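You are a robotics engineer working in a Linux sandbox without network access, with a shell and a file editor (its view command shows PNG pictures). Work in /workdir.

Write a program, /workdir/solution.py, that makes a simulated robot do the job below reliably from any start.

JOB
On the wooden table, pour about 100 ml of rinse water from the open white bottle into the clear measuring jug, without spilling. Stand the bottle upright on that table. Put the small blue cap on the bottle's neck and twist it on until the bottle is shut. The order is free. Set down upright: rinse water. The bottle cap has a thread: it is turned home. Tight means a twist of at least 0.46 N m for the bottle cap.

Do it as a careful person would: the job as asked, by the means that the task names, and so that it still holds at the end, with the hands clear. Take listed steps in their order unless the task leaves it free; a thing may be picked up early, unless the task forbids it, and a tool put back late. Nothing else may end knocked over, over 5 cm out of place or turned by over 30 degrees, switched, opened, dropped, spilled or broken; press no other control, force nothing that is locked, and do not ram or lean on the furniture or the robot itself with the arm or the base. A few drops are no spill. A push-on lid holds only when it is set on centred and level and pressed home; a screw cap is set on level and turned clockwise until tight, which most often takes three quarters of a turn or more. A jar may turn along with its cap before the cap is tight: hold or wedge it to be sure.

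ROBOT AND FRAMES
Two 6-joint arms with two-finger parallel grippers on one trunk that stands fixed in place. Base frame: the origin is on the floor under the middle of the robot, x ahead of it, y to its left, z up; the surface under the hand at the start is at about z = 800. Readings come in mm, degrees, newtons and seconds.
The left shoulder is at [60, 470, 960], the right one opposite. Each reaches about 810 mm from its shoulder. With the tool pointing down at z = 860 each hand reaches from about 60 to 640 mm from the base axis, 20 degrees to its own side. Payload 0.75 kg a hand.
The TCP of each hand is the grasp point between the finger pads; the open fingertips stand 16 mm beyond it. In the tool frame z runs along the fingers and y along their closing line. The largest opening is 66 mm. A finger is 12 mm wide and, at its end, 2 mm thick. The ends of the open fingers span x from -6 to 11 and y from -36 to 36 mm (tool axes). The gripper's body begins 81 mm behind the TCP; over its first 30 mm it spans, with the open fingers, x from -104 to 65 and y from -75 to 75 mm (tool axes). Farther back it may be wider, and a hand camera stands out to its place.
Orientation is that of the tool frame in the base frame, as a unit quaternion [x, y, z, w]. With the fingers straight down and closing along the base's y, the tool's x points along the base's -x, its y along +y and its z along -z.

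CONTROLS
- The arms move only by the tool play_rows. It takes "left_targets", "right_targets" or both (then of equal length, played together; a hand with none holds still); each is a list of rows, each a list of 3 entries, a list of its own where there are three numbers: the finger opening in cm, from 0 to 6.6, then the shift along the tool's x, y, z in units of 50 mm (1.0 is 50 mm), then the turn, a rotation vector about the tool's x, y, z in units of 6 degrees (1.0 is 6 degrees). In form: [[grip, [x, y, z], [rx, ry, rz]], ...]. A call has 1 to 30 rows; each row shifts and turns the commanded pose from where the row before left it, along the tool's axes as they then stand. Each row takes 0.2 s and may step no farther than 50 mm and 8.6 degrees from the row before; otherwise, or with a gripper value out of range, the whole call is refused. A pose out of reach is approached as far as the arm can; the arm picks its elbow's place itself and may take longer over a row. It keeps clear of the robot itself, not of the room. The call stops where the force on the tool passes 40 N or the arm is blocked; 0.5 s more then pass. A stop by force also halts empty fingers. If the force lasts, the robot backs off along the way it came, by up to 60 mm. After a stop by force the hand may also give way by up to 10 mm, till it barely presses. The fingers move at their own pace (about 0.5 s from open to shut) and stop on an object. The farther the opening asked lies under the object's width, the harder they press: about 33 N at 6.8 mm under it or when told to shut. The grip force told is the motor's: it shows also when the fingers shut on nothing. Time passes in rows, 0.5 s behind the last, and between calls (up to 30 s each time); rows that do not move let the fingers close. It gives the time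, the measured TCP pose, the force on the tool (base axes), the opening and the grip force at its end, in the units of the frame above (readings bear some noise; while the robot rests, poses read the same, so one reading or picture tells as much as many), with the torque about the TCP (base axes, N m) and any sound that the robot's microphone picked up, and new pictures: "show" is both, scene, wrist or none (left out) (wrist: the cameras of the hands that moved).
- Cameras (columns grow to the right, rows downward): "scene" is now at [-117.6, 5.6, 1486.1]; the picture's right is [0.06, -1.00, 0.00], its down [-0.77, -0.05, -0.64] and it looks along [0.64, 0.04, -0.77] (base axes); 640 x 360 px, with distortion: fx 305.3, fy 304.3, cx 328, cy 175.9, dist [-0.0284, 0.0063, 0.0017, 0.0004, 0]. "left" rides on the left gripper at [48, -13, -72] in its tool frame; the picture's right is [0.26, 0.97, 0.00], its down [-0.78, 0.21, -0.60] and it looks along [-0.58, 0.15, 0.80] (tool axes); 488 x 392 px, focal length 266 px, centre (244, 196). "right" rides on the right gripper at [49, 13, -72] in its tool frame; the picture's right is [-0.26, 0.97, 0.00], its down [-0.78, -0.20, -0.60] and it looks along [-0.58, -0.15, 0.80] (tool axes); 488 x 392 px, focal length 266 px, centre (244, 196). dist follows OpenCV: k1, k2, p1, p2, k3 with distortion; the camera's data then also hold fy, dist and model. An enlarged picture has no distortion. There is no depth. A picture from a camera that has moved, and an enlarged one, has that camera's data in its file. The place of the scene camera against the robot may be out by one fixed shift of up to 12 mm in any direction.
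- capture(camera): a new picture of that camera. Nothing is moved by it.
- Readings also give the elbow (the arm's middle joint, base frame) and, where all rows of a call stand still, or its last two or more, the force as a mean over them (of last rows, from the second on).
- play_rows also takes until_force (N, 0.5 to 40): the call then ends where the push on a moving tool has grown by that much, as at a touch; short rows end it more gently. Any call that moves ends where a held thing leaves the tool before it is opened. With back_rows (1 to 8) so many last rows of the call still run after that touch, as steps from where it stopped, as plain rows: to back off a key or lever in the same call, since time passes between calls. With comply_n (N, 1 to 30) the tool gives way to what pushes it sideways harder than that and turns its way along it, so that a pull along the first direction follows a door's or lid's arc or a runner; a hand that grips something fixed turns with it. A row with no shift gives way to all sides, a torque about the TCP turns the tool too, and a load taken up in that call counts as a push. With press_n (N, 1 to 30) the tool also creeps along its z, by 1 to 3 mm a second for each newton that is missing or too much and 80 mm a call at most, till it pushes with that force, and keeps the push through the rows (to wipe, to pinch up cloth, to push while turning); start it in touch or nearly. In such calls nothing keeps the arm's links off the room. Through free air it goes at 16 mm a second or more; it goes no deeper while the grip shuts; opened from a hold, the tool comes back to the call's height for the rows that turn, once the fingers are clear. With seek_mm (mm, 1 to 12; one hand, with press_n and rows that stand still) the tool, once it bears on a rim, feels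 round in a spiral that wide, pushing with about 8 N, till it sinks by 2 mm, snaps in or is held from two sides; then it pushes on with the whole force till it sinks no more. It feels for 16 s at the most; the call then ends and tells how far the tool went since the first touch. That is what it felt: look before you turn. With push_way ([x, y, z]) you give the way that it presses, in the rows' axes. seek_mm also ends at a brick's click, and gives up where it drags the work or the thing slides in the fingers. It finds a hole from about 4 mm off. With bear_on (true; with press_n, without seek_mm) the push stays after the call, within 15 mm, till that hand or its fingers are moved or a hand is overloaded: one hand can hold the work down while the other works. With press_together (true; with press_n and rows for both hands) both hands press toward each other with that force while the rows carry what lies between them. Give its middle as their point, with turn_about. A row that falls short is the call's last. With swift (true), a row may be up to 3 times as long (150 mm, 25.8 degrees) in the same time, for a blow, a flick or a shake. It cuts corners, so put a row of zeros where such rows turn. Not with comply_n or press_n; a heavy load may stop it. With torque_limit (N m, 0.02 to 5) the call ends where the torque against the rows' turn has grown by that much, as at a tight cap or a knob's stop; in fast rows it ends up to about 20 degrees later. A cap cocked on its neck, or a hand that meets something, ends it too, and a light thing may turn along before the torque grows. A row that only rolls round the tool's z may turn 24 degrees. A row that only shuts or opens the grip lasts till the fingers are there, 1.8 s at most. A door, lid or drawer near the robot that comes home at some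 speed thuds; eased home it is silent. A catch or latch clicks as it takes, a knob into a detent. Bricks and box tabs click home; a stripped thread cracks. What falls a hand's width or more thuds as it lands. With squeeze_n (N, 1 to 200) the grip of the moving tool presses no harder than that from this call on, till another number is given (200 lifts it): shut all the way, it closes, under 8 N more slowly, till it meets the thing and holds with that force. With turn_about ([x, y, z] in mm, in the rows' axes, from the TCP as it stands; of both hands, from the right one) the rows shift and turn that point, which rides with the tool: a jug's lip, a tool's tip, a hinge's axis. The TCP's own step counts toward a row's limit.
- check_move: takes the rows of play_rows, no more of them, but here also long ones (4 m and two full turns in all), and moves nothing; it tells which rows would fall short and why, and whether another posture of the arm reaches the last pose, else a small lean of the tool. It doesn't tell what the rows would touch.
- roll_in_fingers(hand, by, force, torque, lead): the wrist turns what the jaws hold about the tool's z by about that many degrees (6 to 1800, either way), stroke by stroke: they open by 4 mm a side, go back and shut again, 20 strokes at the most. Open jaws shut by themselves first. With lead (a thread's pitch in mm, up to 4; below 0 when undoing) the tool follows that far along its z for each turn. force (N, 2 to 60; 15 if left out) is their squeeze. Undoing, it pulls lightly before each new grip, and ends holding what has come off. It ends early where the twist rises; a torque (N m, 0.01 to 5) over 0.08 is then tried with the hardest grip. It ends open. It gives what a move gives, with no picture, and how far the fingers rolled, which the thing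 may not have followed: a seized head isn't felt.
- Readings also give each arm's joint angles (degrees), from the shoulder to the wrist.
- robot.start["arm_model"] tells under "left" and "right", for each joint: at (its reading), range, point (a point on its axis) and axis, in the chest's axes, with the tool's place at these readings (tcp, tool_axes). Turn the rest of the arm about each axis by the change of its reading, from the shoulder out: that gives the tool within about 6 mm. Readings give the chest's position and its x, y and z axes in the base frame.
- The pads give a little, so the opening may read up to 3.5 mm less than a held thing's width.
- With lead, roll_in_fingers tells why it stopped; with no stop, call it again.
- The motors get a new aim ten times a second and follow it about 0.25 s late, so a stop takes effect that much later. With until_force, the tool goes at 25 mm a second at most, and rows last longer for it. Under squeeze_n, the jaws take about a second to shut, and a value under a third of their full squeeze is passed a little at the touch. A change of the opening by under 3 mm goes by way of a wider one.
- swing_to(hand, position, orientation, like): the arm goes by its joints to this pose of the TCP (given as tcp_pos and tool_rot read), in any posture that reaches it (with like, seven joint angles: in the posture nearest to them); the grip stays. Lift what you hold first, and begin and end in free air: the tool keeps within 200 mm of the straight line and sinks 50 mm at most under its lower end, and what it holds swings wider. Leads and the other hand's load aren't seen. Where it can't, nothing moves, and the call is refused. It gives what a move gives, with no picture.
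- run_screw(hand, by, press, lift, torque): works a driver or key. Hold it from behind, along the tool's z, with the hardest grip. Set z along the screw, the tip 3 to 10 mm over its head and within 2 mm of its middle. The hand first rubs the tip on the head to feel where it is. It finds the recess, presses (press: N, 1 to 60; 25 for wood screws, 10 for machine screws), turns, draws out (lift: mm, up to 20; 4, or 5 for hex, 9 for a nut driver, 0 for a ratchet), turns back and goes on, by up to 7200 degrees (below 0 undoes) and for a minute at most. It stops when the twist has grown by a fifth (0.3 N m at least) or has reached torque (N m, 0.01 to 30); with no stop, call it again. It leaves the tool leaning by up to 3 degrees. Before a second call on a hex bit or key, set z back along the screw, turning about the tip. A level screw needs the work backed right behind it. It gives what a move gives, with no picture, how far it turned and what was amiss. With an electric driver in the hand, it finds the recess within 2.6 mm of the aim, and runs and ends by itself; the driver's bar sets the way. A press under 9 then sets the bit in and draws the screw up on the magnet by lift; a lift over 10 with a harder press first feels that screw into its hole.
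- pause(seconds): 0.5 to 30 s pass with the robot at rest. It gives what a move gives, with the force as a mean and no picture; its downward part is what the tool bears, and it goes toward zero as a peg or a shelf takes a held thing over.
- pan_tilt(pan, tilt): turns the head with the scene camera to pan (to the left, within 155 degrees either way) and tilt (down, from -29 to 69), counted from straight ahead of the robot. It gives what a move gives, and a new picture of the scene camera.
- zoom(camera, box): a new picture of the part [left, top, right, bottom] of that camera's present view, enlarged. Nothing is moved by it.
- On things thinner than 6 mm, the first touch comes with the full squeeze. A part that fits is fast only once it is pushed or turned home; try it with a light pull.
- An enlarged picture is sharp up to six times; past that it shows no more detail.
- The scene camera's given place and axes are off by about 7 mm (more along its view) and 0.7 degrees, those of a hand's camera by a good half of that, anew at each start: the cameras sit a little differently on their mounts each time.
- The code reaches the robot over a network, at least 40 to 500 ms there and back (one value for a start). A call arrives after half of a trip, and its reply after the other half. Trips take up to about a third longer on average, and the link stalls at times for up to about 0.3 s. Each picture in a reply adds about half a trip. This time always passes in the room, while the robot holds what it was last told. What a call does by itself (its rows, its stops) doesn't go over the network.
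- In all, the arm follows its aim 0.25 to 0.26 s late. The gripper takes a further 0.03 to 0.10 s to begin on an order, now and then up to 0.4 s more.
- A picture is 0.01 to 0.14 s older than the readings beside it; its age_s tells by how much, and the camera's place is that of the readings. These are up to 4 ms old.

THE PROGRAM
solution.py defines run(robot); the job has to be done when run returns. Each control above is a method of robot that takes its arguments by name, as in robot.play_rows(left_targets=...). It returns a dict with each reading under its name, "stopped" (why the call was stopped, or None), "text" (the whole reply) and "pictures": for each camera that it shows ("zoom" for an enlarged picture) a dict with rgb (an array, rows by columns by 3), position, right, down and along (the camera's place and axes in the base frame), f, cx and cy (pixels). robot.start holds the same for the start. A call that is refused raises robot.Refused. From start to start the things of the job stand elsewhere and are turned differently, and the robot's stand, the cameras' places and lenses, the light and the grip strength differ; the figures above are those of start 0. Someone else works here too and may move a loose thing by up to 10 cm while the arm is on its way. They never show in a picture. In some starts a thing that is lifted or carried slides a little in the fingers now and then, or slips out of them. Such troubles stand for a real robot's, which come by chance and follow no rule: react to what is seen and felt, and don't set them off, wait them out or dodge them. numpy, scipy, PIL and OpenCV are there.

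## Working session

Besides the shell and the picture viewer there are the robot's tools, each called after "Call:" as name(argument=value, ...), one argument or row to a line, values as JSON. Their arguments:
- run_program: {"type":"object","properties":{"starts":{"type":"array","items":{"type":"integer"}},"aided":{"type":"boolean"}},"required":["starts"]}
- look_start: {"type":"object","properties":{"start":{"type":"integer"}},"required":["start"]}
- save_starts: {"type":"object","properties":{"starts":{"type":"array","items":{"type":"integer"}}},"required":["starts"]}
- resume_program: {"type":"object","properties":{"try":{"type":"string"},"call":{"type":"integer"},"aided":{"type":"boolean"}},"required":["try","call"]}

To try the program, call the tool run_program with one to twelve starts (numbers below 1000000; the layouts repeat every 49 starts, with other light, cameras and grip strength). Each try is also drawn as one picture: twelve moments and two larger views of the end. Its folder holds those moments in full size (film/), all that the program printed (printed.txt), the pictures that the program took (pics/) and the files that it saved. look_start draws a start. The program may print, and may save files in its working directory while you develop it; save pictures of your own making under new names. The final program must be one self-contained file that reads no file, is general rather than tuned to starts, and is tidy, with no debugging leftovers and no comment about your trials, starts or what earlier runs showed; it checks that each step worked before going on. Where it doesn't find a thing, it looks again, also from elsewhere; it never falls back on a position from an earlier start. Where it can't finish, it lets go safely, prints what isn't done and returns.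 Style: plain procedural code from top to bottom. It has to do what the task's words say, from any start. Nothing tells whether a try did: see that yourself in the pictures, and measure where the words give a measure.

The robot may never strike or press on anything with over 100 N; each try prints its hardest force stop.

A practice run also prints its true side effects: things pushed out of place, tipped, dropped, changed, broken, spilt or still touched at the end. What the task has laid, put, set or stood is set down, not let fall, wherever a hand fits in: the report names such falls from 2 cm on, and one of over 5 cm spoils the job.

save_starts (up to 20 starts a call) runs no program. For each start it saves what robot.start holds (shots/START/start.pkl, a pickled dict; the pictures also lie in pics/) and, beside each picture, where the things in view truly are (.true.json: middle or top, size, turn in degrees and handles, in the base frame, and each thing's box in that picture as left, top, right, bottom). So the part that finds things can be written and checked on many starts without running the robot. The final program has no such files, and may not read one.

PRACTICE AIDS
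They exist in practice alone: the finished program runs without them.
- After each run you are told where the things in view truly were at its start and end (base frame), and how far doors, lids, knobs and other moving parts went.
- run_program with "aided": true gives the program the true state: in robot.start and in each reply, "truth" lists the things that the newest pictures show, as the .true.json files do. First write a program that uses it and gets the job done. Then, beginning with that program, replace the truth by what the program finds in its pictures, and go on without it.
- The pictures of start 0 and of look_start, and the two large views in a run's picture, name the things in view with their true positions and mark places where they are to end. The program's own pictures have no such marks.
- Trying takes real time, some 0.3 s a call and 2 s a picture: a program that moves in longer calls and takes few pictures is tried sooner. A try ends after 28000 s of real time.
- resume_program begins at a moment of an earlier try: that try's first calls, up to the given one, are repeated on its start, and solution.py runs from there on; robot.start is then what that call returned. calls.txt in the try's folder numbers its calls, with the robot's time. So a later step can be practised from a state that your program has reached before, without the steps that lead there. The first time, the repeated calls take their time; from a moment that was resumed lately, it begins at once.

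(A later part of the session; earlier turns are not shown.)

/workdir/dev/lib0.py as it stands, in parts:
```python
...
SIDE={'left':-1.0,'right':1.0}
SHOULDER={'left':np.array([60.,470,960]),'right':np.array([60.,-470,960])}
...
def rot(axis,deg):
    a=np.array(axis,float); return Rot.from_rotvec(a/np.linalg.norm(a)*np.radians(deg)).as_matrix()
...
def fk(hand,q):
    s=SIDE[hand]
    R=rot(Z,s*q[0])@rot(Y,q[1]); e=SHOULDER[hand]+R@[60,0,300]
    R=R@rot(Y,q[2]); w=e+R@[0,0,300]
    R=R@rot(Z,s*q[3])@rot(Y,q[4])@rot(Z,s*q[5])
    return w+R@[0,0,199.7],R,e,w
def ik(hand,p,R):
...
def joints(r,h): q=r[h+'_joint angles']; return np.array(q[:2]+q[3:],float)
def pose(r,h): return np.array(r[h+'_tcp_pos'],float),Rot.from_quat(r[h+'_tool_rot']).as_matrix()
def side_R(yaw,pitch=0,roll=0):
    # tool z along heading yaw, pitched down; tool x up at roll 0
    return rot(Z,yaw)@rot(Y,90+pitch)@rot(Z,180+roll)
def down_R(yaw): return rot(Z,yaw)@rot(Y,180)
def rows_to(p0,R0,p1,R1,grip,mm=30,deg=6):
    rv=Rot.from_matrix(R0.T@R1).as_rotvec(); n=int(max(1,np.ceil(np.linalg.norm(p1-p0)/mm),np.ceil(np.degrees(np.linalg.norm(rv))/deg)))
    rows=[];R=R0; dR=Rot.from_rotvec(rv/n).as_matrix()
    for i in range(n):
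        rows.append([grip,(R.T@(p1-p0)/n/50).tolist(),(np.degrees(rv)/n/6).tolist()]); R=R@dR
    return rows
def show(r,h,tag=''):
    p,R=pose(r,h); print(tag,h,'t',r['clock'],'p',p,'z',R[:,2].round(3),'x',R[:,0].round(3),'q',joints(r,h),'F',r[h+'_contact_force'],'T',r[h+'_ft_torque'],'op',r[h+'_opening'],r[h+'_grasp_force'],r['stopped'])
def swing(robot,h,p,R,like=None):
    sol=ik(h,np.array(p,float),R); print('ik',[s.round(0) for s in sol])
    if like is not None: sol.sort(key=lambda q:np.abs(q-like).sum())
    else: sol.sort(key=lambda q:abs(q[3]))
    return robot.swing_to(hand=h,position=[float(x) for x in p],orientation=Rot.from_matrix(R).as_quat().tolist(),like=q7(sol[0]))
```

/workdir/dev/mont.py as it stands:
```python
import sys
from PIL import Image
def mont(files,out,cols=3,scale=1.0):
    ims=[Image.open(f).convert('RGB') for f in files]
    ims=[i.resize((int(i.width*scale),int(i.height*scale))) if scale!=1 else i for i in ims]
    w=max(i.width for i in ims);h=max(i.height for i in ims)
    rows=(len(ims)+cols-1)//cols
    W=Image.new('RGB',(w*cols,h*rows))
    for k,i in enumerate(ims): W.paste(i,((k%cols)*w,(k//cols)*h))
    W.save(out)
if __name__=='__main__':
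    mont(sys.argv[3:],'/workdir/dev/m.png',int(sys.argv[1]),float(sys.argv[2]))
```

View /workdir/dev/m.png

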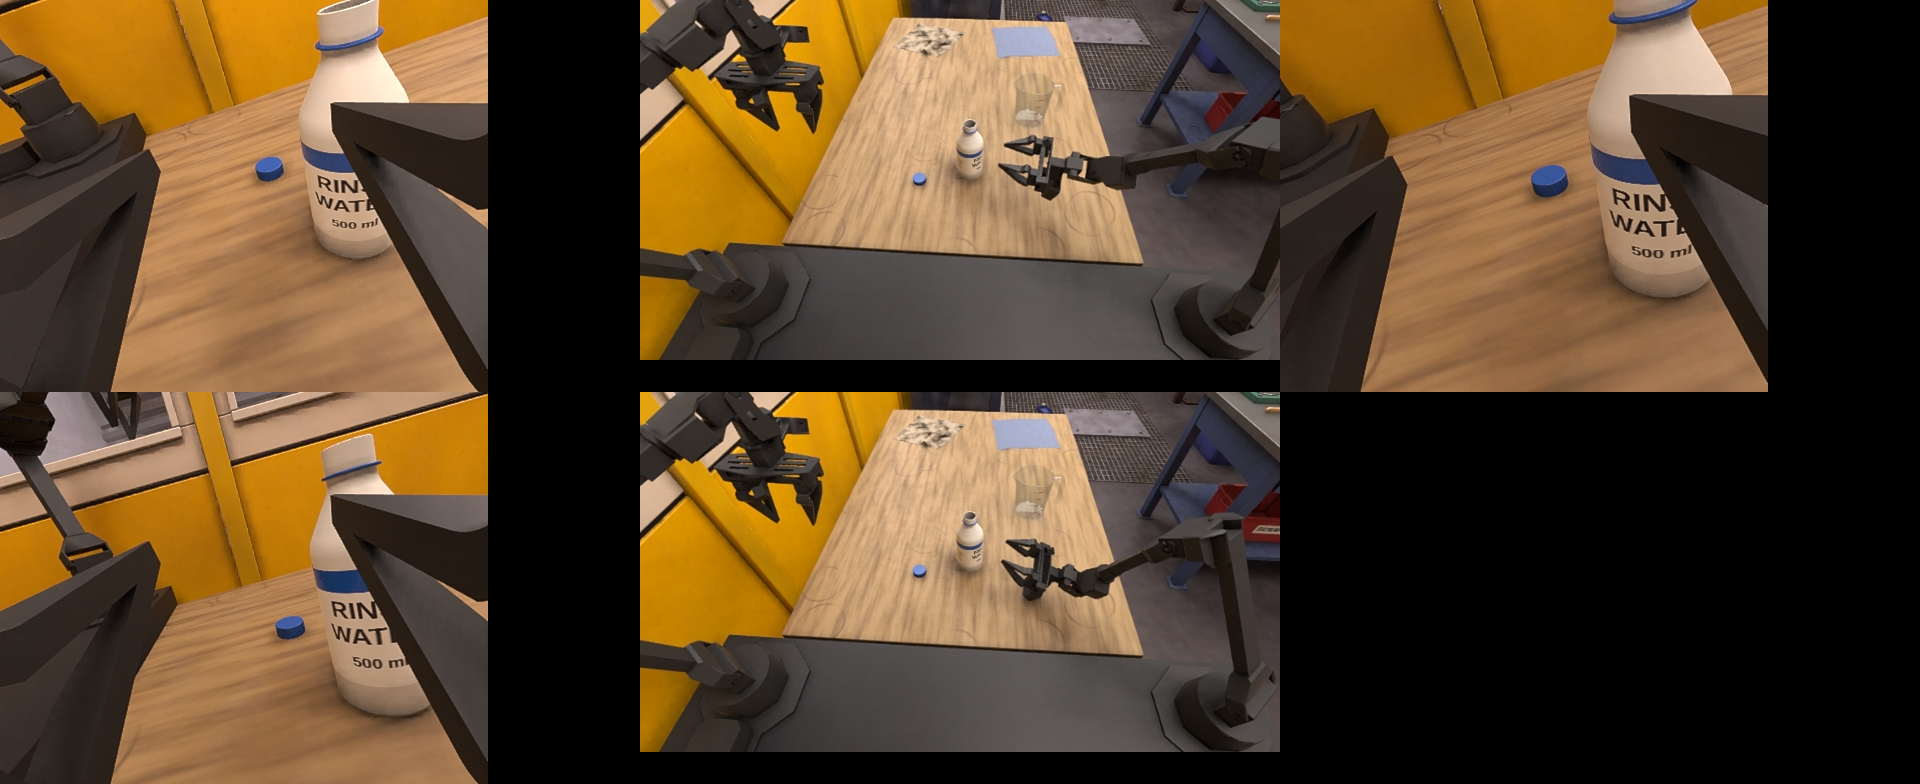

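```bash
cd /workdir; cat >> dev/lib0.py <<'E'
def cam_in_tool(r,h):
    p,R=pose(r,h); c=r['pictures'][h]
    return R.T@(c['position']-p), R.T@np.array([c['right'],c['down'],c['along']]).T
def proj(p,P):
    d=np.array(P,float)-p['position']; x,y,z=d@p['right'],d@p['down'],d@p['along']
    x=x/z;y=y/z
    if 'dist' in p:
        k1,k2,p1,p2,k3=p['dist']; r2=x*x+y*y; g=1+k1*r2+k2*r2*r2
        x,y=x*g+2*p1*x*y+p2*(r2+2*x*x),y*g+p1*(r2+2*y*y)+2*p2*x*y
    return np.stack([p['f']*x+p['cx'],p.get('fy',p['f'])*y+p['cy']],-1)
def cam_now(r,h,CT):
    p,R=pose(r,h); M=R@CT[1]
    return dict(position=p+R@CT[0],right=M[:,0],down=M[:,1],along=M[:,2],f=265.8,cx=244.,cy=196.)
def zoom_at(robot,name,cam,P,half):
    u=proj(cam,P); d=np.linalg.norm(np.array(P)-cam['position']); w=cam['f']*half/d
    W,H=(640,360) if name=='scene' else (488,392)
    b=[max(0,u[0]-w*W/H),max(0,u[1]-w),min(W,u[0]+w*W/H),min(H,u[1]+w)]
    return robot.zoom(camera=name,box=[int(x) for x in b])
E
cat > dev/e2.py <<'E'
def run(robot):
    r=robot.start; CT={h:cam_in_tool(r,h) for h in SIDE}; print(CT)
    B=np.array([464.,37,800])
    r=robot.play_rows(left_targets=[[6.6,[0,0.8,0],[0,0,0]]]*5)
    R=side_R(62,-20)
    def place(h,R,P,dist): return P-R@CT[h][1][:,2]*dist-R@CT[h][0]
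    p=place('right',R,B+[0,0,110],240); print(p)
    r=swing(robot,'right',p+[0,0,120],R)
    r=robot.play_rows(right_targets=rows_to(p+[0,0,120],R,p,R,6.6)+[[6.6,[0,0,0],[0,0,0]]]*3,show='wrist'); show(r,'right')
    c=r['pictures']['right']
    zoom_at(robot,'right',c,B+[0,0,94],110)
    zoom_at(robot,'right',c,B+[0,0,160],40)
    # left: look down into the mouth
    Rl=rot(Z,-47)@rot(Y,180)@rot(Z,180)@rot(Y,35)@rot(X,8)
    print(Rl@CT['left'][1][:,2])
    p=place('left',Rl,B+[0,0,188],130); print(p)
    r=swing(robot,'left',p+[0,0,50],Rl)
    r=robot.play_rows(left_targets=rows_to(p+[0,0,50],Rl,p,Rl,6.6)+[[6.6,[0,0,0],[0,0,0]]]*3,show='both'); show(r,'left')
    zoom_at(robot,'left',r['pictures']['left'],B+[0,0,188],30)
E
cat dev/lib0.py dev/e2.py > solution.py; python3 -c "
exec(open('dev/lib0.py').read())
r=pickle.load(open('shots/0/start.pkl','rb'));CT={h:cam_in_tool(r,h) for h in SIDE}
B=np.array([464.,37,800])
def place(h,R,P,dist): return P-R@CT[h][1][:,2]*dist-R@CT[h][0]
R=side_R(62,-20);p=place('right',R,B+[0,0,110],240);print(p,ik('right',p,R),ik('right',p+[0,0,120],R))
for yaw in (-47,-30,-60):
  Rl=rot(Z,yaw)@rot(Y,180)@rot(Z,180)@rot(Y,35)@rot(X,8)
  p=place('left',Rl,B+[0,0,188],130);print(Rl@CT['left'][1][:,2],p,ik('left',p,Rl),ik('left',p+[0,0,50],Rl))
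"
```

```text
[ 416.7015176  -100.09605599  953.02215358] [array([ 37.24502911,  36.85954483, 121.74240158, 156.82782859,
        90.40718405,   8.78798384]), array([  37.24502911,   36.85954483,  121.74240158,  -23.17217141,
        -90.40718405, -171.21201616])] [array([ 37.24502911,  16.13821474, 122.96881499, 155.63817155,
        72.53677169,  16.70065018]), array([  37.24502911,   16.13821474,  122.96881499,  -24.36182845,
        -72.53677169, -163.29934982])]
[-0.03279374 -0.02583449 -0.99911181] [ 467.32876505   36.77161569 1029.25479231] [array([  50.01582188,   25.24821592,   67.52228044,  -12.16758333,
         53.24174909, -170.1415306 ]), array([ 50.01582188,  25.24821592,  67.52228044, 167.83241667,
       -53.24174909,   9.8584694 ])] [array([  50.01582188,   25.70018703,   57.22597592,  -10.93579963,
         62.88818493, -172.46175805]), array([ 50.01582188,  25.70018703,  57.22597592, 169.06420037,
       -62.88818493,   7.53824195])]
[-0.02380754 -0.03429361 -0.99911181] [ 467.25008696   37.75483171 1029.25479231] [array([  53.55256305,   28.72103506,   61.85398539,  -23.73142631,
         61.75893742, -147.7574712 ]), array([ 53.55256305,  28.72103506,  61.85398539, 156.26857369,
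       -61.75893742,  32.2425288 ])] [array([  53.55256305,   29.77954866,   50.49765299,  -21.9877165 ,
         71.2529085 , -152.11469322]), array([ 53.55256305,  29.77954866,  50.49765299, 158.0122835 ,
       -71.2529085 ,  27.88530678])]
[-0.03776474 -0.01779537 -0.99911181] [ 467.19207373   36.02865996 1029.25479231] [array([ 46.96777668,  24.45253964,  68.79739951,  -0.55369087,
        50.96500123, 169.70372484])] [array([ 46.96777668,  24.78925292,  58.69410757,  -0.4930263 ,
        60.73117578, 169.59605552])]
```

```bash
cd /workdir; sed -i 's/Rl=rot(Z,-47)/Rl=rot(Z,-35)/' dev/e2.py; cat dev/lib0.py dev/e2.py > solution.py
```

```text
(no output)
```

Call:
run_program(
  starts=[0],
  aided=true,
)

```text
start 0: the program crashed; ended at 2 s after 2 calls; force stops 0; side effects: none; picture: runs/006_start0/film.png
truly, at the start (base frame, mm): rinse water bottle middle [464.0, 37.0, 894.0], turned -25.0 degrees; measuring jug middle [719.0, -169.0, 872.0], turned -81.0 degrees; ring stand top [850.0, 50.0, 800.0], turned -90.0 degrees; bottle cap middle [420.0, 180.0, 808.0], turned -90.0 degrees
truly, at the end (base frame, mm): rinse water bottle middle [464.0, 37.0, 894.0], turned -25.0 degrees; measuring jug middle [719.0, -169.0, 872.0], turned -81.0 degrees; ring stand top [850.0, 50.0, 800.0], turned -90.0 degrees; bottle cap middle [420.0, 180.0, 808.0], turned -90.0 degrees
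{'left': (array([ 49.20909963, -13.36184762, -72.58715824]), array([[ 0.25706771, -0.77602632, -0.57591037],
       [ 0.96642222,  0.20522438,  0.15482362],
       [-0.00206353, -0.59645211,  0.80269804]])), 'right': (array([ 48.65738701,  13.71145892, -73.02461629]), array([[-2.55267041e-01, -7.77055031e-01, -5.75336314e-01],
       [ 9.66824350e-01, -2.05599325e-01, -1.51300322e-01],
       [-7.70765565e-04, -5.94817423e-01,  8.03853456e-01]]))}
[ 416.7015176  -100.09605599  953.02215358]
ik [array([ 37.,  16., 123., 156.,  73.,  17.]), array([  37.,   16.,  123.,  -24.,  -73., -163.])]
Traceback (most recent call last):
  File "solution.py", line 75, in run
    r=swing(robot,'right',p+[0,0,120],R)
  File "solution.py", line 49, in swing
    return robot.swing_to(hand=h,position=[float(x) for x in p],orientation=Rot.from_matrix(R).as_quat().tolist(),like=q7(sol[0]))
           ~~~~~~~~~~~~~~^^^^^^^^^^^^^^^^^^^^^^^^^^^^^^^^^^^^^^^^^^^^^^^^^^^^^^^^^^^^^^^^^^^^^^^^^^^^^^^^^^^^^^^^^^^^^^^^^^^^^^^^^
Refused: it found no way there; nothing moved
```

```bash
cd /workdir; d=$(ls -d runs/* | tail -1); ls $d/pics/*.png; python3 dev/mont.py 3 1 $(ls $d/pics/*.png | grep -v /000)
```

```text
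runs/006_start0/pics/000_left.png
runs/006_start0/pics/000_right.png
runs/006_start0/pics/000_scene.pngTraceback (most recent call last):
  File "/workdir/dev/mont.py", line 12, in <module>
    mont(sys.argv[3:],'/workdir/dev/m.png',int(sys.argv[1]),float(sys.argv[2]))
    ~~~~^^^^^^^^^^^^^^^^^^^^^^^^^^^^^^^^^^^^^^^^^^^^^^^^^^^^^^^^^^^^^^^^^^^^^^^
  File "/workdir/dev/mont.py", line 6, in mont
    w=max(i.width for i in ims);h=max(i.height for i in ims)
ValueError: max() iterable argument is empty
```

View /workdir/dev/m.png

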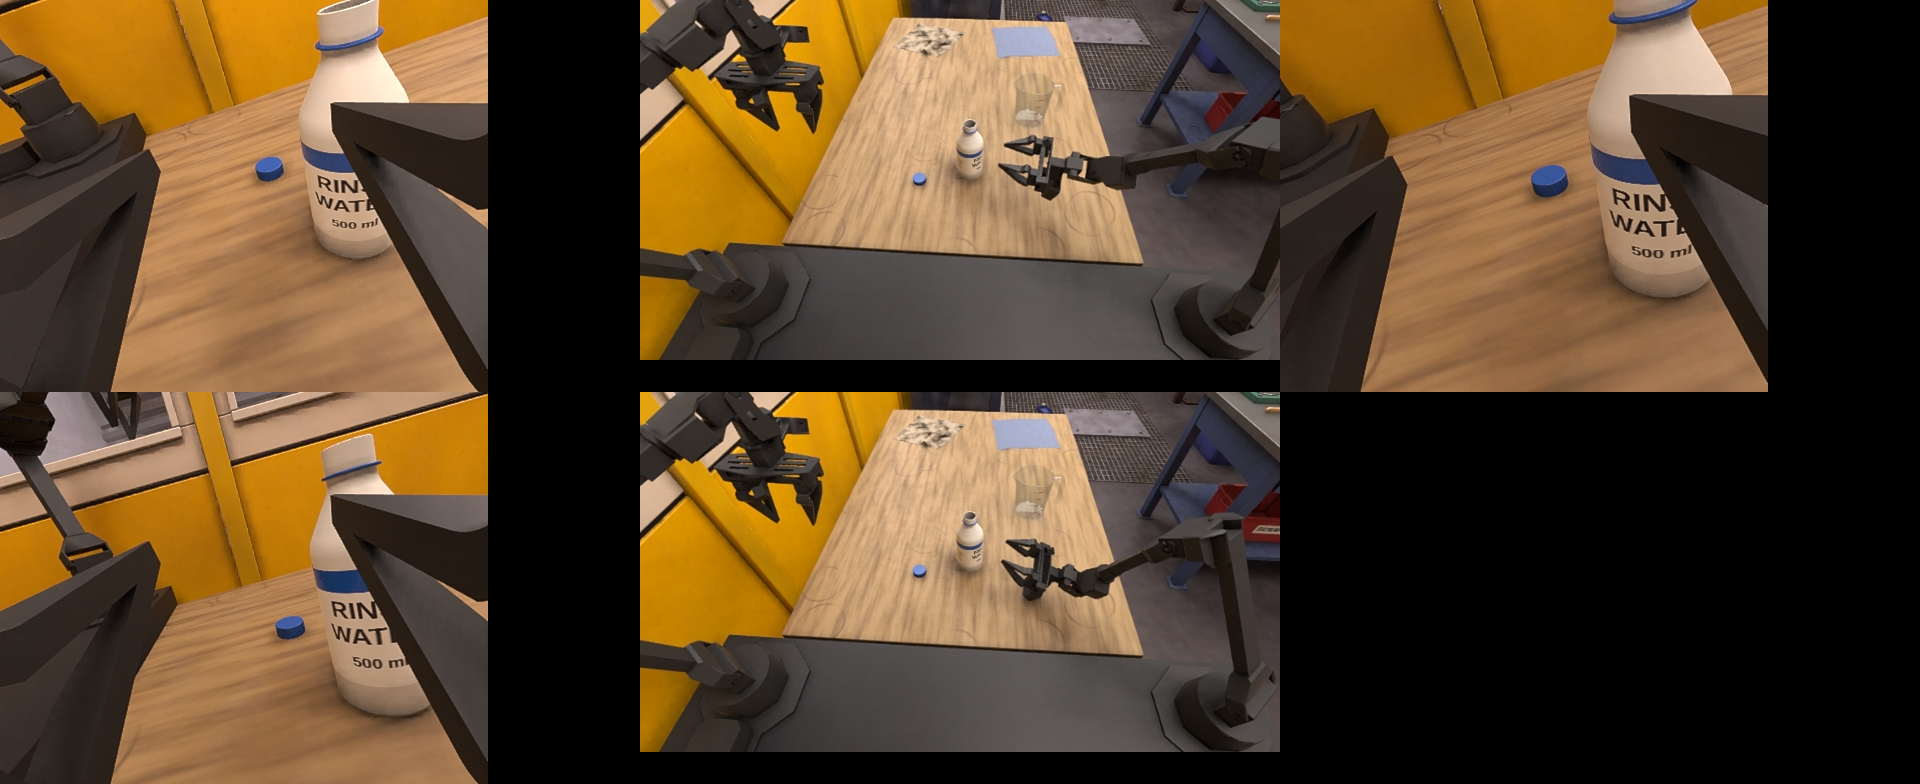

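```bash
cd /workdir; cat >> dev/lib0.py <<'E'
def play(robot,h,rows,**kw):
    for i in range(0,len(rows),30):
        k=dict(kw)
        if i+30<len(rows): k.pop('show',None)
        r=robot.play_rows(**{h+'_targets':rows[i:i+30]},**k)
        if r['stopped']: print('STOP',r['stopped']); break
    return r
def glide_rows(h,q0,q1,grip,mm=40,deg=8):
    ts=np.linspace(0,1,400); P=[fk(h,q0+(q1-q0)*t)[:2] for t in ts]
    rows=[];p0,R0=P[0]
    for i in range(1,len(P)):
        p,R=P[i]; rv=np.degrees(Rot.from_matrix(R0.T@R).as_rotvec())
        if i==len(P)-1 or np.linalg.norm(p-p0)>mm-4 or np.linalg.norm(rv)>deg-1:
            rows.append([grip,(R0.T@(p-p0)/50).tolist(),(rv/6).tolist()]); p0,R0=p,R
    return rows
def swing(robot,h,p,R,r,grip=6.6):
    sol=ik(h,np.array(p,float),R); sol.sort(key=lambda q:abs(q[3])); print('ik',sol[0].round())
    q0=joints(r,h); q1=sol[0]
    print('min z',min(fk(h,q0+(q1-q0)*t)[0][2] for t in np.linspace(0,1,30)))
    r=play(robot,h,glide_rows(h,q0,q1,grip)); show(r,h,'glide'); return r
def still(g,n=2): return [[g,[0,0,0],[0,0,0]]]*n
def go(robot,h,r,p,R,grip,mm=30,deg=6,**kw):
    return play(robot,h,rows_to(*pose(r,h),np.array(p,float),R,grip,mm,deg)+still(grip),**kw)
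E
sed -i "s/,p+\[0,0,120\],R)$/,p+[0,0,120],R,r)/; s/,p+\[0,0,50\],Rl)$/,p+[0,0,50],Rl,r)/" dev/e2.py; grep swing dev/e2.py;  cat dev/lib0.py dev/e2.py > solution.py
```

```text
    r=swing(robot,'right',p+[0,0,120],R,r)
    r=swing(robot,'left',p+[0,0,50],Rl,r)
```

Call:
run_program(
  starts=[0],
  aided=true,
)

```text
start 0: the program ran to its end; ended at 22 s after 9 calls; force stops 0; side effects: none; picture: runs/007_start0/film.png
truly, at the start (base frame, mm): rinse water bottle middle [464.0, 37.0, 894.0], turned -25.0 degrees; measuring jug middle [719.0, -169.0, 872.0], turned -81.0 degrees; ring stand top [850.0, 50.0, 800.0], turned -90.0 degrees; bottle cap middle [420.0, 180.0, 808.0], turned -90.0 degrees
truly, at the end (base frame, mm): rinse water bottle middle [464.0, 37.0, 894.0], turned -25.0 degrees; measuring jug middle [719.0, -169.0, 872.0], turned -81.0 degrees; bottle cap middle [420.0, 180.0, 808.0], turned -90.0 degrees
{'left': (array([ 49.20909963, -13.36184762, -72.58715824]), array([[ 0.25706771, -0.77602632, -0.57591037],
       [ 0.96642222,  0.20522438,  0.15482362],
       [-0.00206353, -0.59645211,  0.80269804]])), 'right': (array([ 48.65738701,  13.71145892, -73.02461629]), array([[-2.55267041e-01, -7.77055031e-01, -5.75336314e-01],
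       [ 9.66824350e-01, -2.05599325e-01, -1.51300322e-01],
       [-7.70765565e-04, -5.94817423e-01,  8.03853456e-01]]))}
[ 416.7015176  -100.09605599  953.02215358]
ik [  37.   16.  123.  -24.  -73. -163.]
min z 1053.397351323642
glide right t 10.1 p [ 417.2 -100.6 1081.9] z [0.44  0.825 0.353] x [-0.164 -0.313  0.936] q [  37.2   15.4  122.4  -24.4  -72.2 -162.7] F [1.4, 2.0, 6.3] T [-0.18, 0.22, -0.14] op 66.1 0.0 None
 right t 12.2 p [ 416.8 -100.2  956.7] z [0.436 0.831 0.346] x [-0.157 -0.308  0.938] q [  37.1   36.4  121.7  -23.4  -90.2 -170.7] F [-8.4, -5.1, 8.0] T [-0.31, 0.18, 0.06] op 66.1 0.0 None
[-0.02670583 -0.03208815 -0.99911181]
[ 467.30350732   37.46869561 1029.25479231]
ik [  53.   28.   53.  -19.   68. -158.]
min z 1079.254792313548
glide left t 19.5 p [ 464.    40.3 1080.3] z [ 0.543 -0.212 -0.812] x [ 0.676 -0.464  0.573] q [  52.7   27.2   54.6  -19.2   67.9 -157.1] F [-14.1, 18.2, -8.5] T [0.18, 0.36, 0.14] op 65.8 0.2 None
 left t 21.1 p [ 466.7   37.4 1031.1] z [ 0.547 -0.213 -0.81 ] x [ 0.67  -0.469  0.575] q [  52.7   27.3   63.9  -20.9   58.8 -153.8] F [7.0, -8.6, 6.5] T [0.25, 0.3, 0.1] op 65.8 0.1 None
```

```bash
cd /workdir; d=$(ls -d runs/* | tail -1); python3 dev/mont.py 3 1 $(ls $d/pics/*.png | grep -v /000); ls $d/pics/*.png
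```

```text
runs/007_start0/pics/000_left.png
runs/007_start0/pics/000_right.png
runs/007_start0/pics/000_scene.png
runs/007_start0/pics/005_right.png
runs/007_start0/pics/006_zoom.png
runs/007_start0/pics/007_zoom.png
runs/007_start0/pics/010_left.png
runs/007_start0/pics/010_scene.png
runs/007_start0/pics/011_zoom.png
```

View /workdir/dev/m.png

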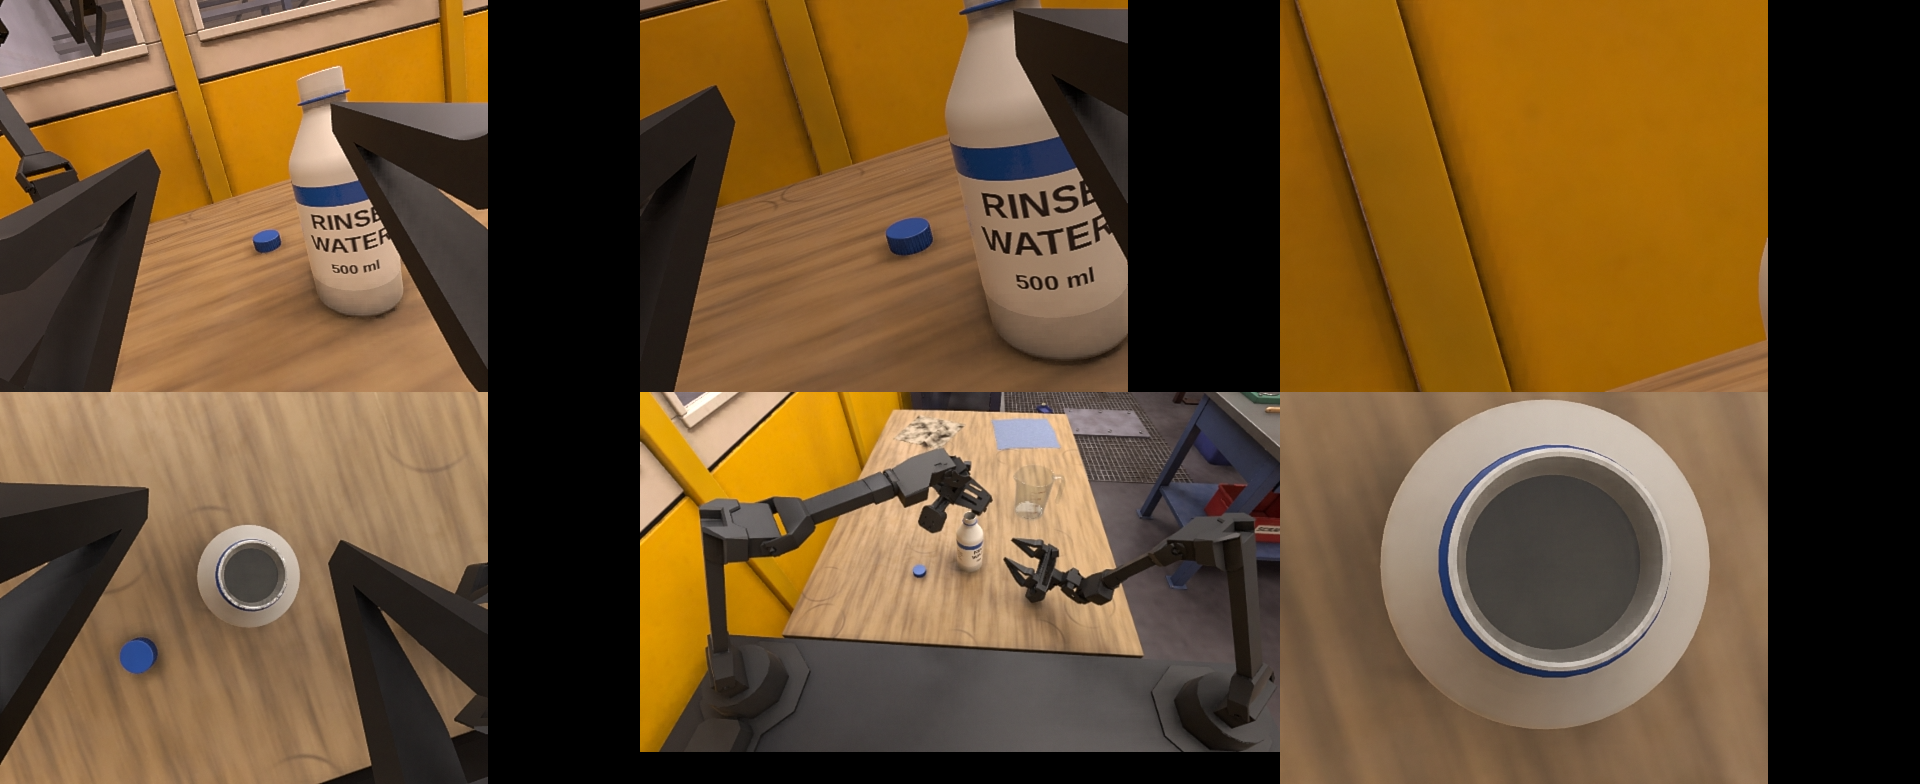

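```bash
cd /workdir; cat > dev/vis.py <<'E'
import json,numpy as np,cv2
exec(open('/workdir/dev/lib0.py').read())
def load(f):
    f=f.replace('.png','').replace('.json','')
    p={k:(np.array(v) if isinstance(v,list) else v) for k,v in json.load(open(f+'.json')).items()}
    p['rgb']=cv2.imread(f+'.png')[:,:,::-1].copy(); return p
def circ(c,r,n=60,R=np.eye(3)):
    a=np.linspace(0,2*np.pi,n); return np.array(c)+(np.c_[np.cos(a),np.sin(a),0*a]*r)@R.T
def draw(im,p,P,col=(0,255,0),s=1):
    u=(proj(p,P))*s; cv2.polylines(im,[np.round(u*16).astype(np.int32)],False,col,1,cv2.LINE_AA,4)
def save(ims,name='/workdir/dev/m.png',cols=3):
    w=max(i.shape[1] for i in ims);h=max(i.shape[0] for i in ims);rows=(len(ims)+cols-1)//cols
    W=np.zeros((h*rows,w*min(cols,len(ims)),3),np.uint8)
    for k,i in enumerate(ims): W[k//cols*h:k//cols*h+i.shape[0],k%cols*w:k%cols*w+i.shape[1]]=i
    cv2.imwrite(name,W[:,:,::-1])
E
python3 -c "
exec(open('dev/vis.py').read())
B=np.array([464.,37,800]);ims=[]
for f,q in [('runs/007_start0/pics/005_right',0),('runs/005_start0/pics/016_right',0),('runs/005_start0/pics/020_zoom',[34.9,39.9,115.9,-32.2,-91.1,-166.1]),('runs/005_start0/pics/016_scene',[34.6,22.5,120.2,-42.1,-59.9,-156.1])]:
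    p=load(f); im=p['rgb'].copy()
    for z,r in [(0,36),(188,16)]: draw(im,p,circ(B+[0,0,z],r))
    draw(im,p,circ([420,180,816],19))
    if q:
        t,R,e,w=fk('right',q)
        draw(im,p,[SHOULDER['right'],e,w,t],(255,0,0)); draw(im,p,[t+R@[0,33,16],t+R@[0,33,-81],t+R@[0,-33,-81],t+R@[0,-33,16]],(255,0,0))
    ims.append(im)
save(ims,cols=2)
"
```

```text
(no output)
```

View /workdir/dev/m.png

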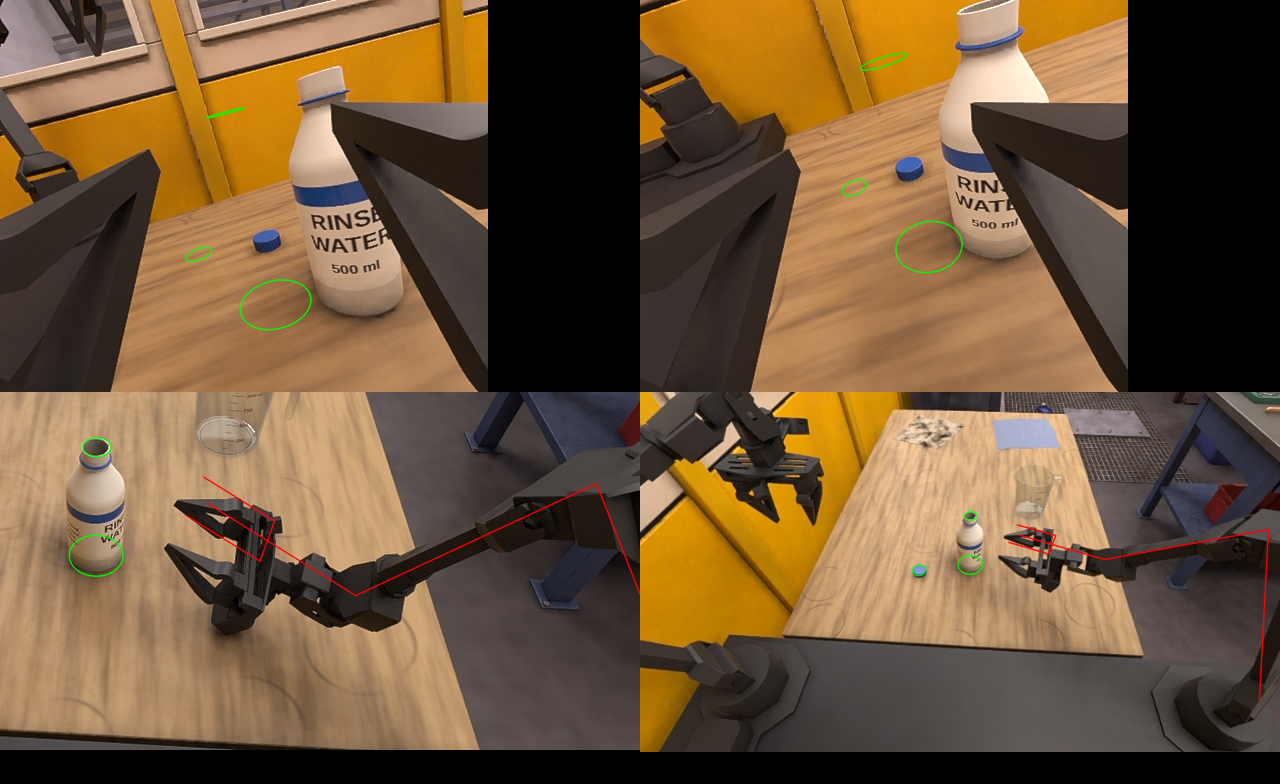

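```bash
cd /workdir; cat > dev/e3.py <<'E'
def run(robot):
    r=robot.start; CT={h:cam_in_tool(r,h) for h in SIDE}; log=[]
    def keep(r,tag): log.append((tag,r))
    keep(r,'start')
    park={h:ik(h,np.array([300,-470*SIDE[h],1160.]),down_R(0))[0] for h in SIDE}
    for h in SIDE: r=play(robot,h,glide_rows(h,joints(r,h),park[h],6.6))
    r=robot.pan_tilt(pan=5,tilt=45); keep(r,'scene'); c=r['pictures']['scene']
    T=[t for t in r['truth'] if 'top' in t][0]['top']
    u=proj(c,[[T[0]+a*620,T[1]+b*420,800] for a in(-1,1) for b in (-1,1)]); lo=u.min(0)-8; hi=u.max(0)+8
    for i in range(2):
        for j in range(3):
            w=(hi-lo)/[2,3]; b=np.r_[lo+w*[i,j]-3,lo+w*[i+1,j+1]+3]
            keep(robot.zoom(camera='scene',box=[int(x) for x in np.clip(b,0,[640,360,640,360])]),'tile')
    rng=np.random.default_rng(1)
    for h in ['right','left']:
        n=0;Q=[]
        while len(Q)<22:
            q=rng.uniform([10,-20,20,-100,-70,-170],[65,50,130,100,115,170])
            p,R,e,w=fk(h,q); cp=p+R@CT[h][0]; al=R@CT[h][1][:,2]
            if p[2]<1090 or p[2]>1200 or w[2]<1090 or al[2]>-0.55 or p[0]<260 or (p-R[:,0]*104-R[:,2]*95)[2]<1050: continue
            g=cp+al*(800-cp[2])/al[2]
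            if not(T[0]-520<g[0]<T[0]+50 and abs(g[1]-T[1])<270) or -SIDE[h]*p[1]<-150: continue
            Q.append(q)
        cur=joints(r,h)
        while Q:
            k=int(np.argmin([np.abs(q-cur).sum() for q in Q])); q=Q.pop(k)
            lowest=min(fk(h,cur+(q-cur)*t)[0][2] for t in np.linspace(0,1,20))
            if lowest<1070:
                mid=(cur+q)/2; mid[1]-=20
                r=play(robot,h,glide_rows(h,cur,mid,6.6)); cur=joints(r,h)
            r=play(robot,h,glide_rows(h,cur,q,6.6)+still(6.6,3),show='wrist'); cur=joints(r,h)
            print(h,(cur-q).round(1))
            keep(r,h)
        r=play(robot,h,glide_rows(h,cur,park[h]+[0,-15,0,0,0,0],6.6))
    pickle.dump(log,open('log.pkl','wb'))
E
cat dev/lib0.py dev/e3.py > solution.py
```

```text
(no output)
```

Call:
run_program(
  starts=[0],
  aided=true,
)

```text
start 0: the program ran to its end; ended at 170 s after 58 calls; force stops 0; side effects: none; picture: runs/008_start0/film.png
truly, at the start (base frame, mm): rinse water bottle middle [464.0, 37.0, 894.0], turned -25.0 degrees; measuring jug middle [719.0, -169.0, 872.0], turned -81.0 degrees; ring stand top [850.0, 50.0, 800.0], turned -90.0 degrees; bottle cap middle [420.0, 180.0, 808.0], turned -90.0 degrees
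truly, at the end (base frame, mm): rinse water bottle middle [464.0, 37.0, 894.0], turned -25.0 degrees; measuring jug middle [719.0, -169.0, 872.0], turned -81.0 degrees; ring stand top [850.0, 50.0, 800.0], turned -90.0 degrees
right [ 0.4 -0.4  0.3 -0.9 -0.1 -0.3]
right [-0.1  0.8 -1.5 -0.1  0.6  0.3]
right [ 0.2  1.1  1.3  0.6 -0.7  0.4]
right [-0.9 -0.1 -0.7  1.1  0.2 -1.1]
right [ 0.1 -1.6  0.2 -0.6  0.1  0.1]
right [ 0.1  0.7 -0.4 -0.4  0.3  0.2]
right [ 0.4  1.7 -0.1 -0.3 -0.1  0.8]
right [-0.4 -1.8 -0.   0.8 -0.3 -1.1]
right [ 0.1  0.4  0.8 -1.5  0.1  1.6]
right [-0.2  1.8 -0.6  1.  -0.5 -0.7]
right [ 0.3 -0.5  0.2 -1.3  0.4  0.4]
right [-0.8  0.1  0.2 -3.5 -1.1  4. ]
right [ 0.  -1.7  0.3  0.2 -0.3 -0.4]
right [ 0.2 -0.2 -0.7 -0.2  0.1  0.6]
right [ -0.3   0.1   0.1 -12.3   1.4  12.2]
right [ 0.1  1.6  0.1  1.1 -1.  -1.3]
right [-0.1 -0.6 -0.1  6.3  0.8 -5.9]
right [ 0.1 -1.4  0.7 -0.9 -0.2  0.7]
right [ 0.5  1.5 -0.2 -1.2 -0.2  0.7]
right [-0.  -0.8 -0.2  0.7  0.4 -0.5]
right [ 0.2  1.8 -0.   0.5 -0.6 -0.4]
right [ 0.9  0.2 -0.2  0.7 -0.9 -1.9]
left [ 0.4 -0.1 -0.1 -0.4  0.4  0.2]
left [ 0.1 -0.9  2.  -0.6 -0.7 -0.9]
left [-0.2  2.3 -1.5  0.3  0.3  0.2]
left [-0.5 -0.7 -1.1  0.6  0.8  0.5]
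left [ 0.4  2.2 -0.7 -0.4 -0.4  0.4]
left [ 0.  -0.6  0.3 -0.4  0.1  0.3]
left [ 0.   0.2 -0.5  1.5 -0.3 -0.8]
left [-0.5 -0.3  0.6  1.2  0.1 -1.9]
left [ 0.4 -1.6  0.3 -0.3 -0.   1. ]
left [ 0.1  0.2 -0.2  0.5  0.5 -0.9]
left [-0.1  1.5  0.5  0.6 -1.1 -0.1]
left [-0.2 -1.7  0.1 -0.2  0.4  0.6]
left [ 0.2  0.4 -1.   0.   0.5 -0.3]
left [ 0.   4.6 -8.9 -1.2  3.1 -3. ]
left [ 0.2  0.7  0.6 -0.4  0.2 -0.2]
left [-0.1 -1.7  0.8 -0.3 -0.5  0. ]
left [ 0.1  1.9 -0.3 -0.6  0.1  1.2]
left [-0.4  0.3 -0.   1.7 -0.6 -1.4]
left [-0.  -0.4 -0.4 -0.5  0.1  1. ]
left [ 0.  -1.6  1.3 -2.3 -0.2  1.4]
left [ 0.2  1.9  1.1  0.4 -1.   0.2]
left [ 0.4 -0.6 -0.6  0.7 -0.7 -2. ]
```

```bash
cd /workdir; ls runs/008_start0; cat > dev/ortho.py <<'E'
exec(open('/workdir/dev/vis.py').read())
from scipy.optimize import least_squares
X0,X1,Y0,Y1=150,1600,-480,750
def grid(step=1.0):
    xs=np.arange(X0,X1,step); ys=np.arange(Y0,Y1,step)
    G=np.stack(np.meshgrid(xs,ys,indexing='ij'),-1); return np.dstack([G,np.full(G.shape[:2],800.)])
def ortho(p,G):
    u=proj(p,G).astype(np.float32); front=((G-p['position'])@p['along'])>20
    im=cv2.remap(p['rgb'],u[...,0]-.5,u[...,1]-.5,cv2.INTER_LINEAR)
    h,w=p['rgb'].shape[:2]
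    ok=front&(u[...,0]>2)&(u[...,0]<w-2)&(u[...,1]>2)&(u[...,1]<h-2)
    return im,ok
def moved(p,x):
    R=Rot.from_rotvec(x[:3]).as_matrix(); q=dict(p)
    q['position']=p['position']+x[3:]
    for k in ('right','down','along'): q[k]=R@p[k]
    return q
if __name__=='__main__':
    log=pickle.load(open('runs/008_start0/log.pkl','rb')); G=grid()
    M=np.zeros(G.shape,np.uint8)
    for tag,r in log:
        if tag=='tile':
            im,ok=ortho(r['pictures']['zoom'],G); M[ok]=im[ok]; print(r['pictures']['zoom']['f'])
    cv2.rectangle(M,(-370-Y0,230-X0),(470-Y0,1470-X0),(0,255,0),1)
    w=[r for t,r in log if t=='right'][3]['pictures']['right']
    im,ok=ortho(w,G); im[~ok]=0
    save([cv2.resize(i[::-1,::-1],None,fx=.6,fy=.6,interpolation=cv2.INTER_AREA) for i in (M,im)])
E
python3 dev/ortho.py
```

```text
calls.txt
film
film.png
log.pkl
pics
printed.txt
solution.py
1033.6
1038.7
1037.4
1035.0
1040.2
1038.7
```

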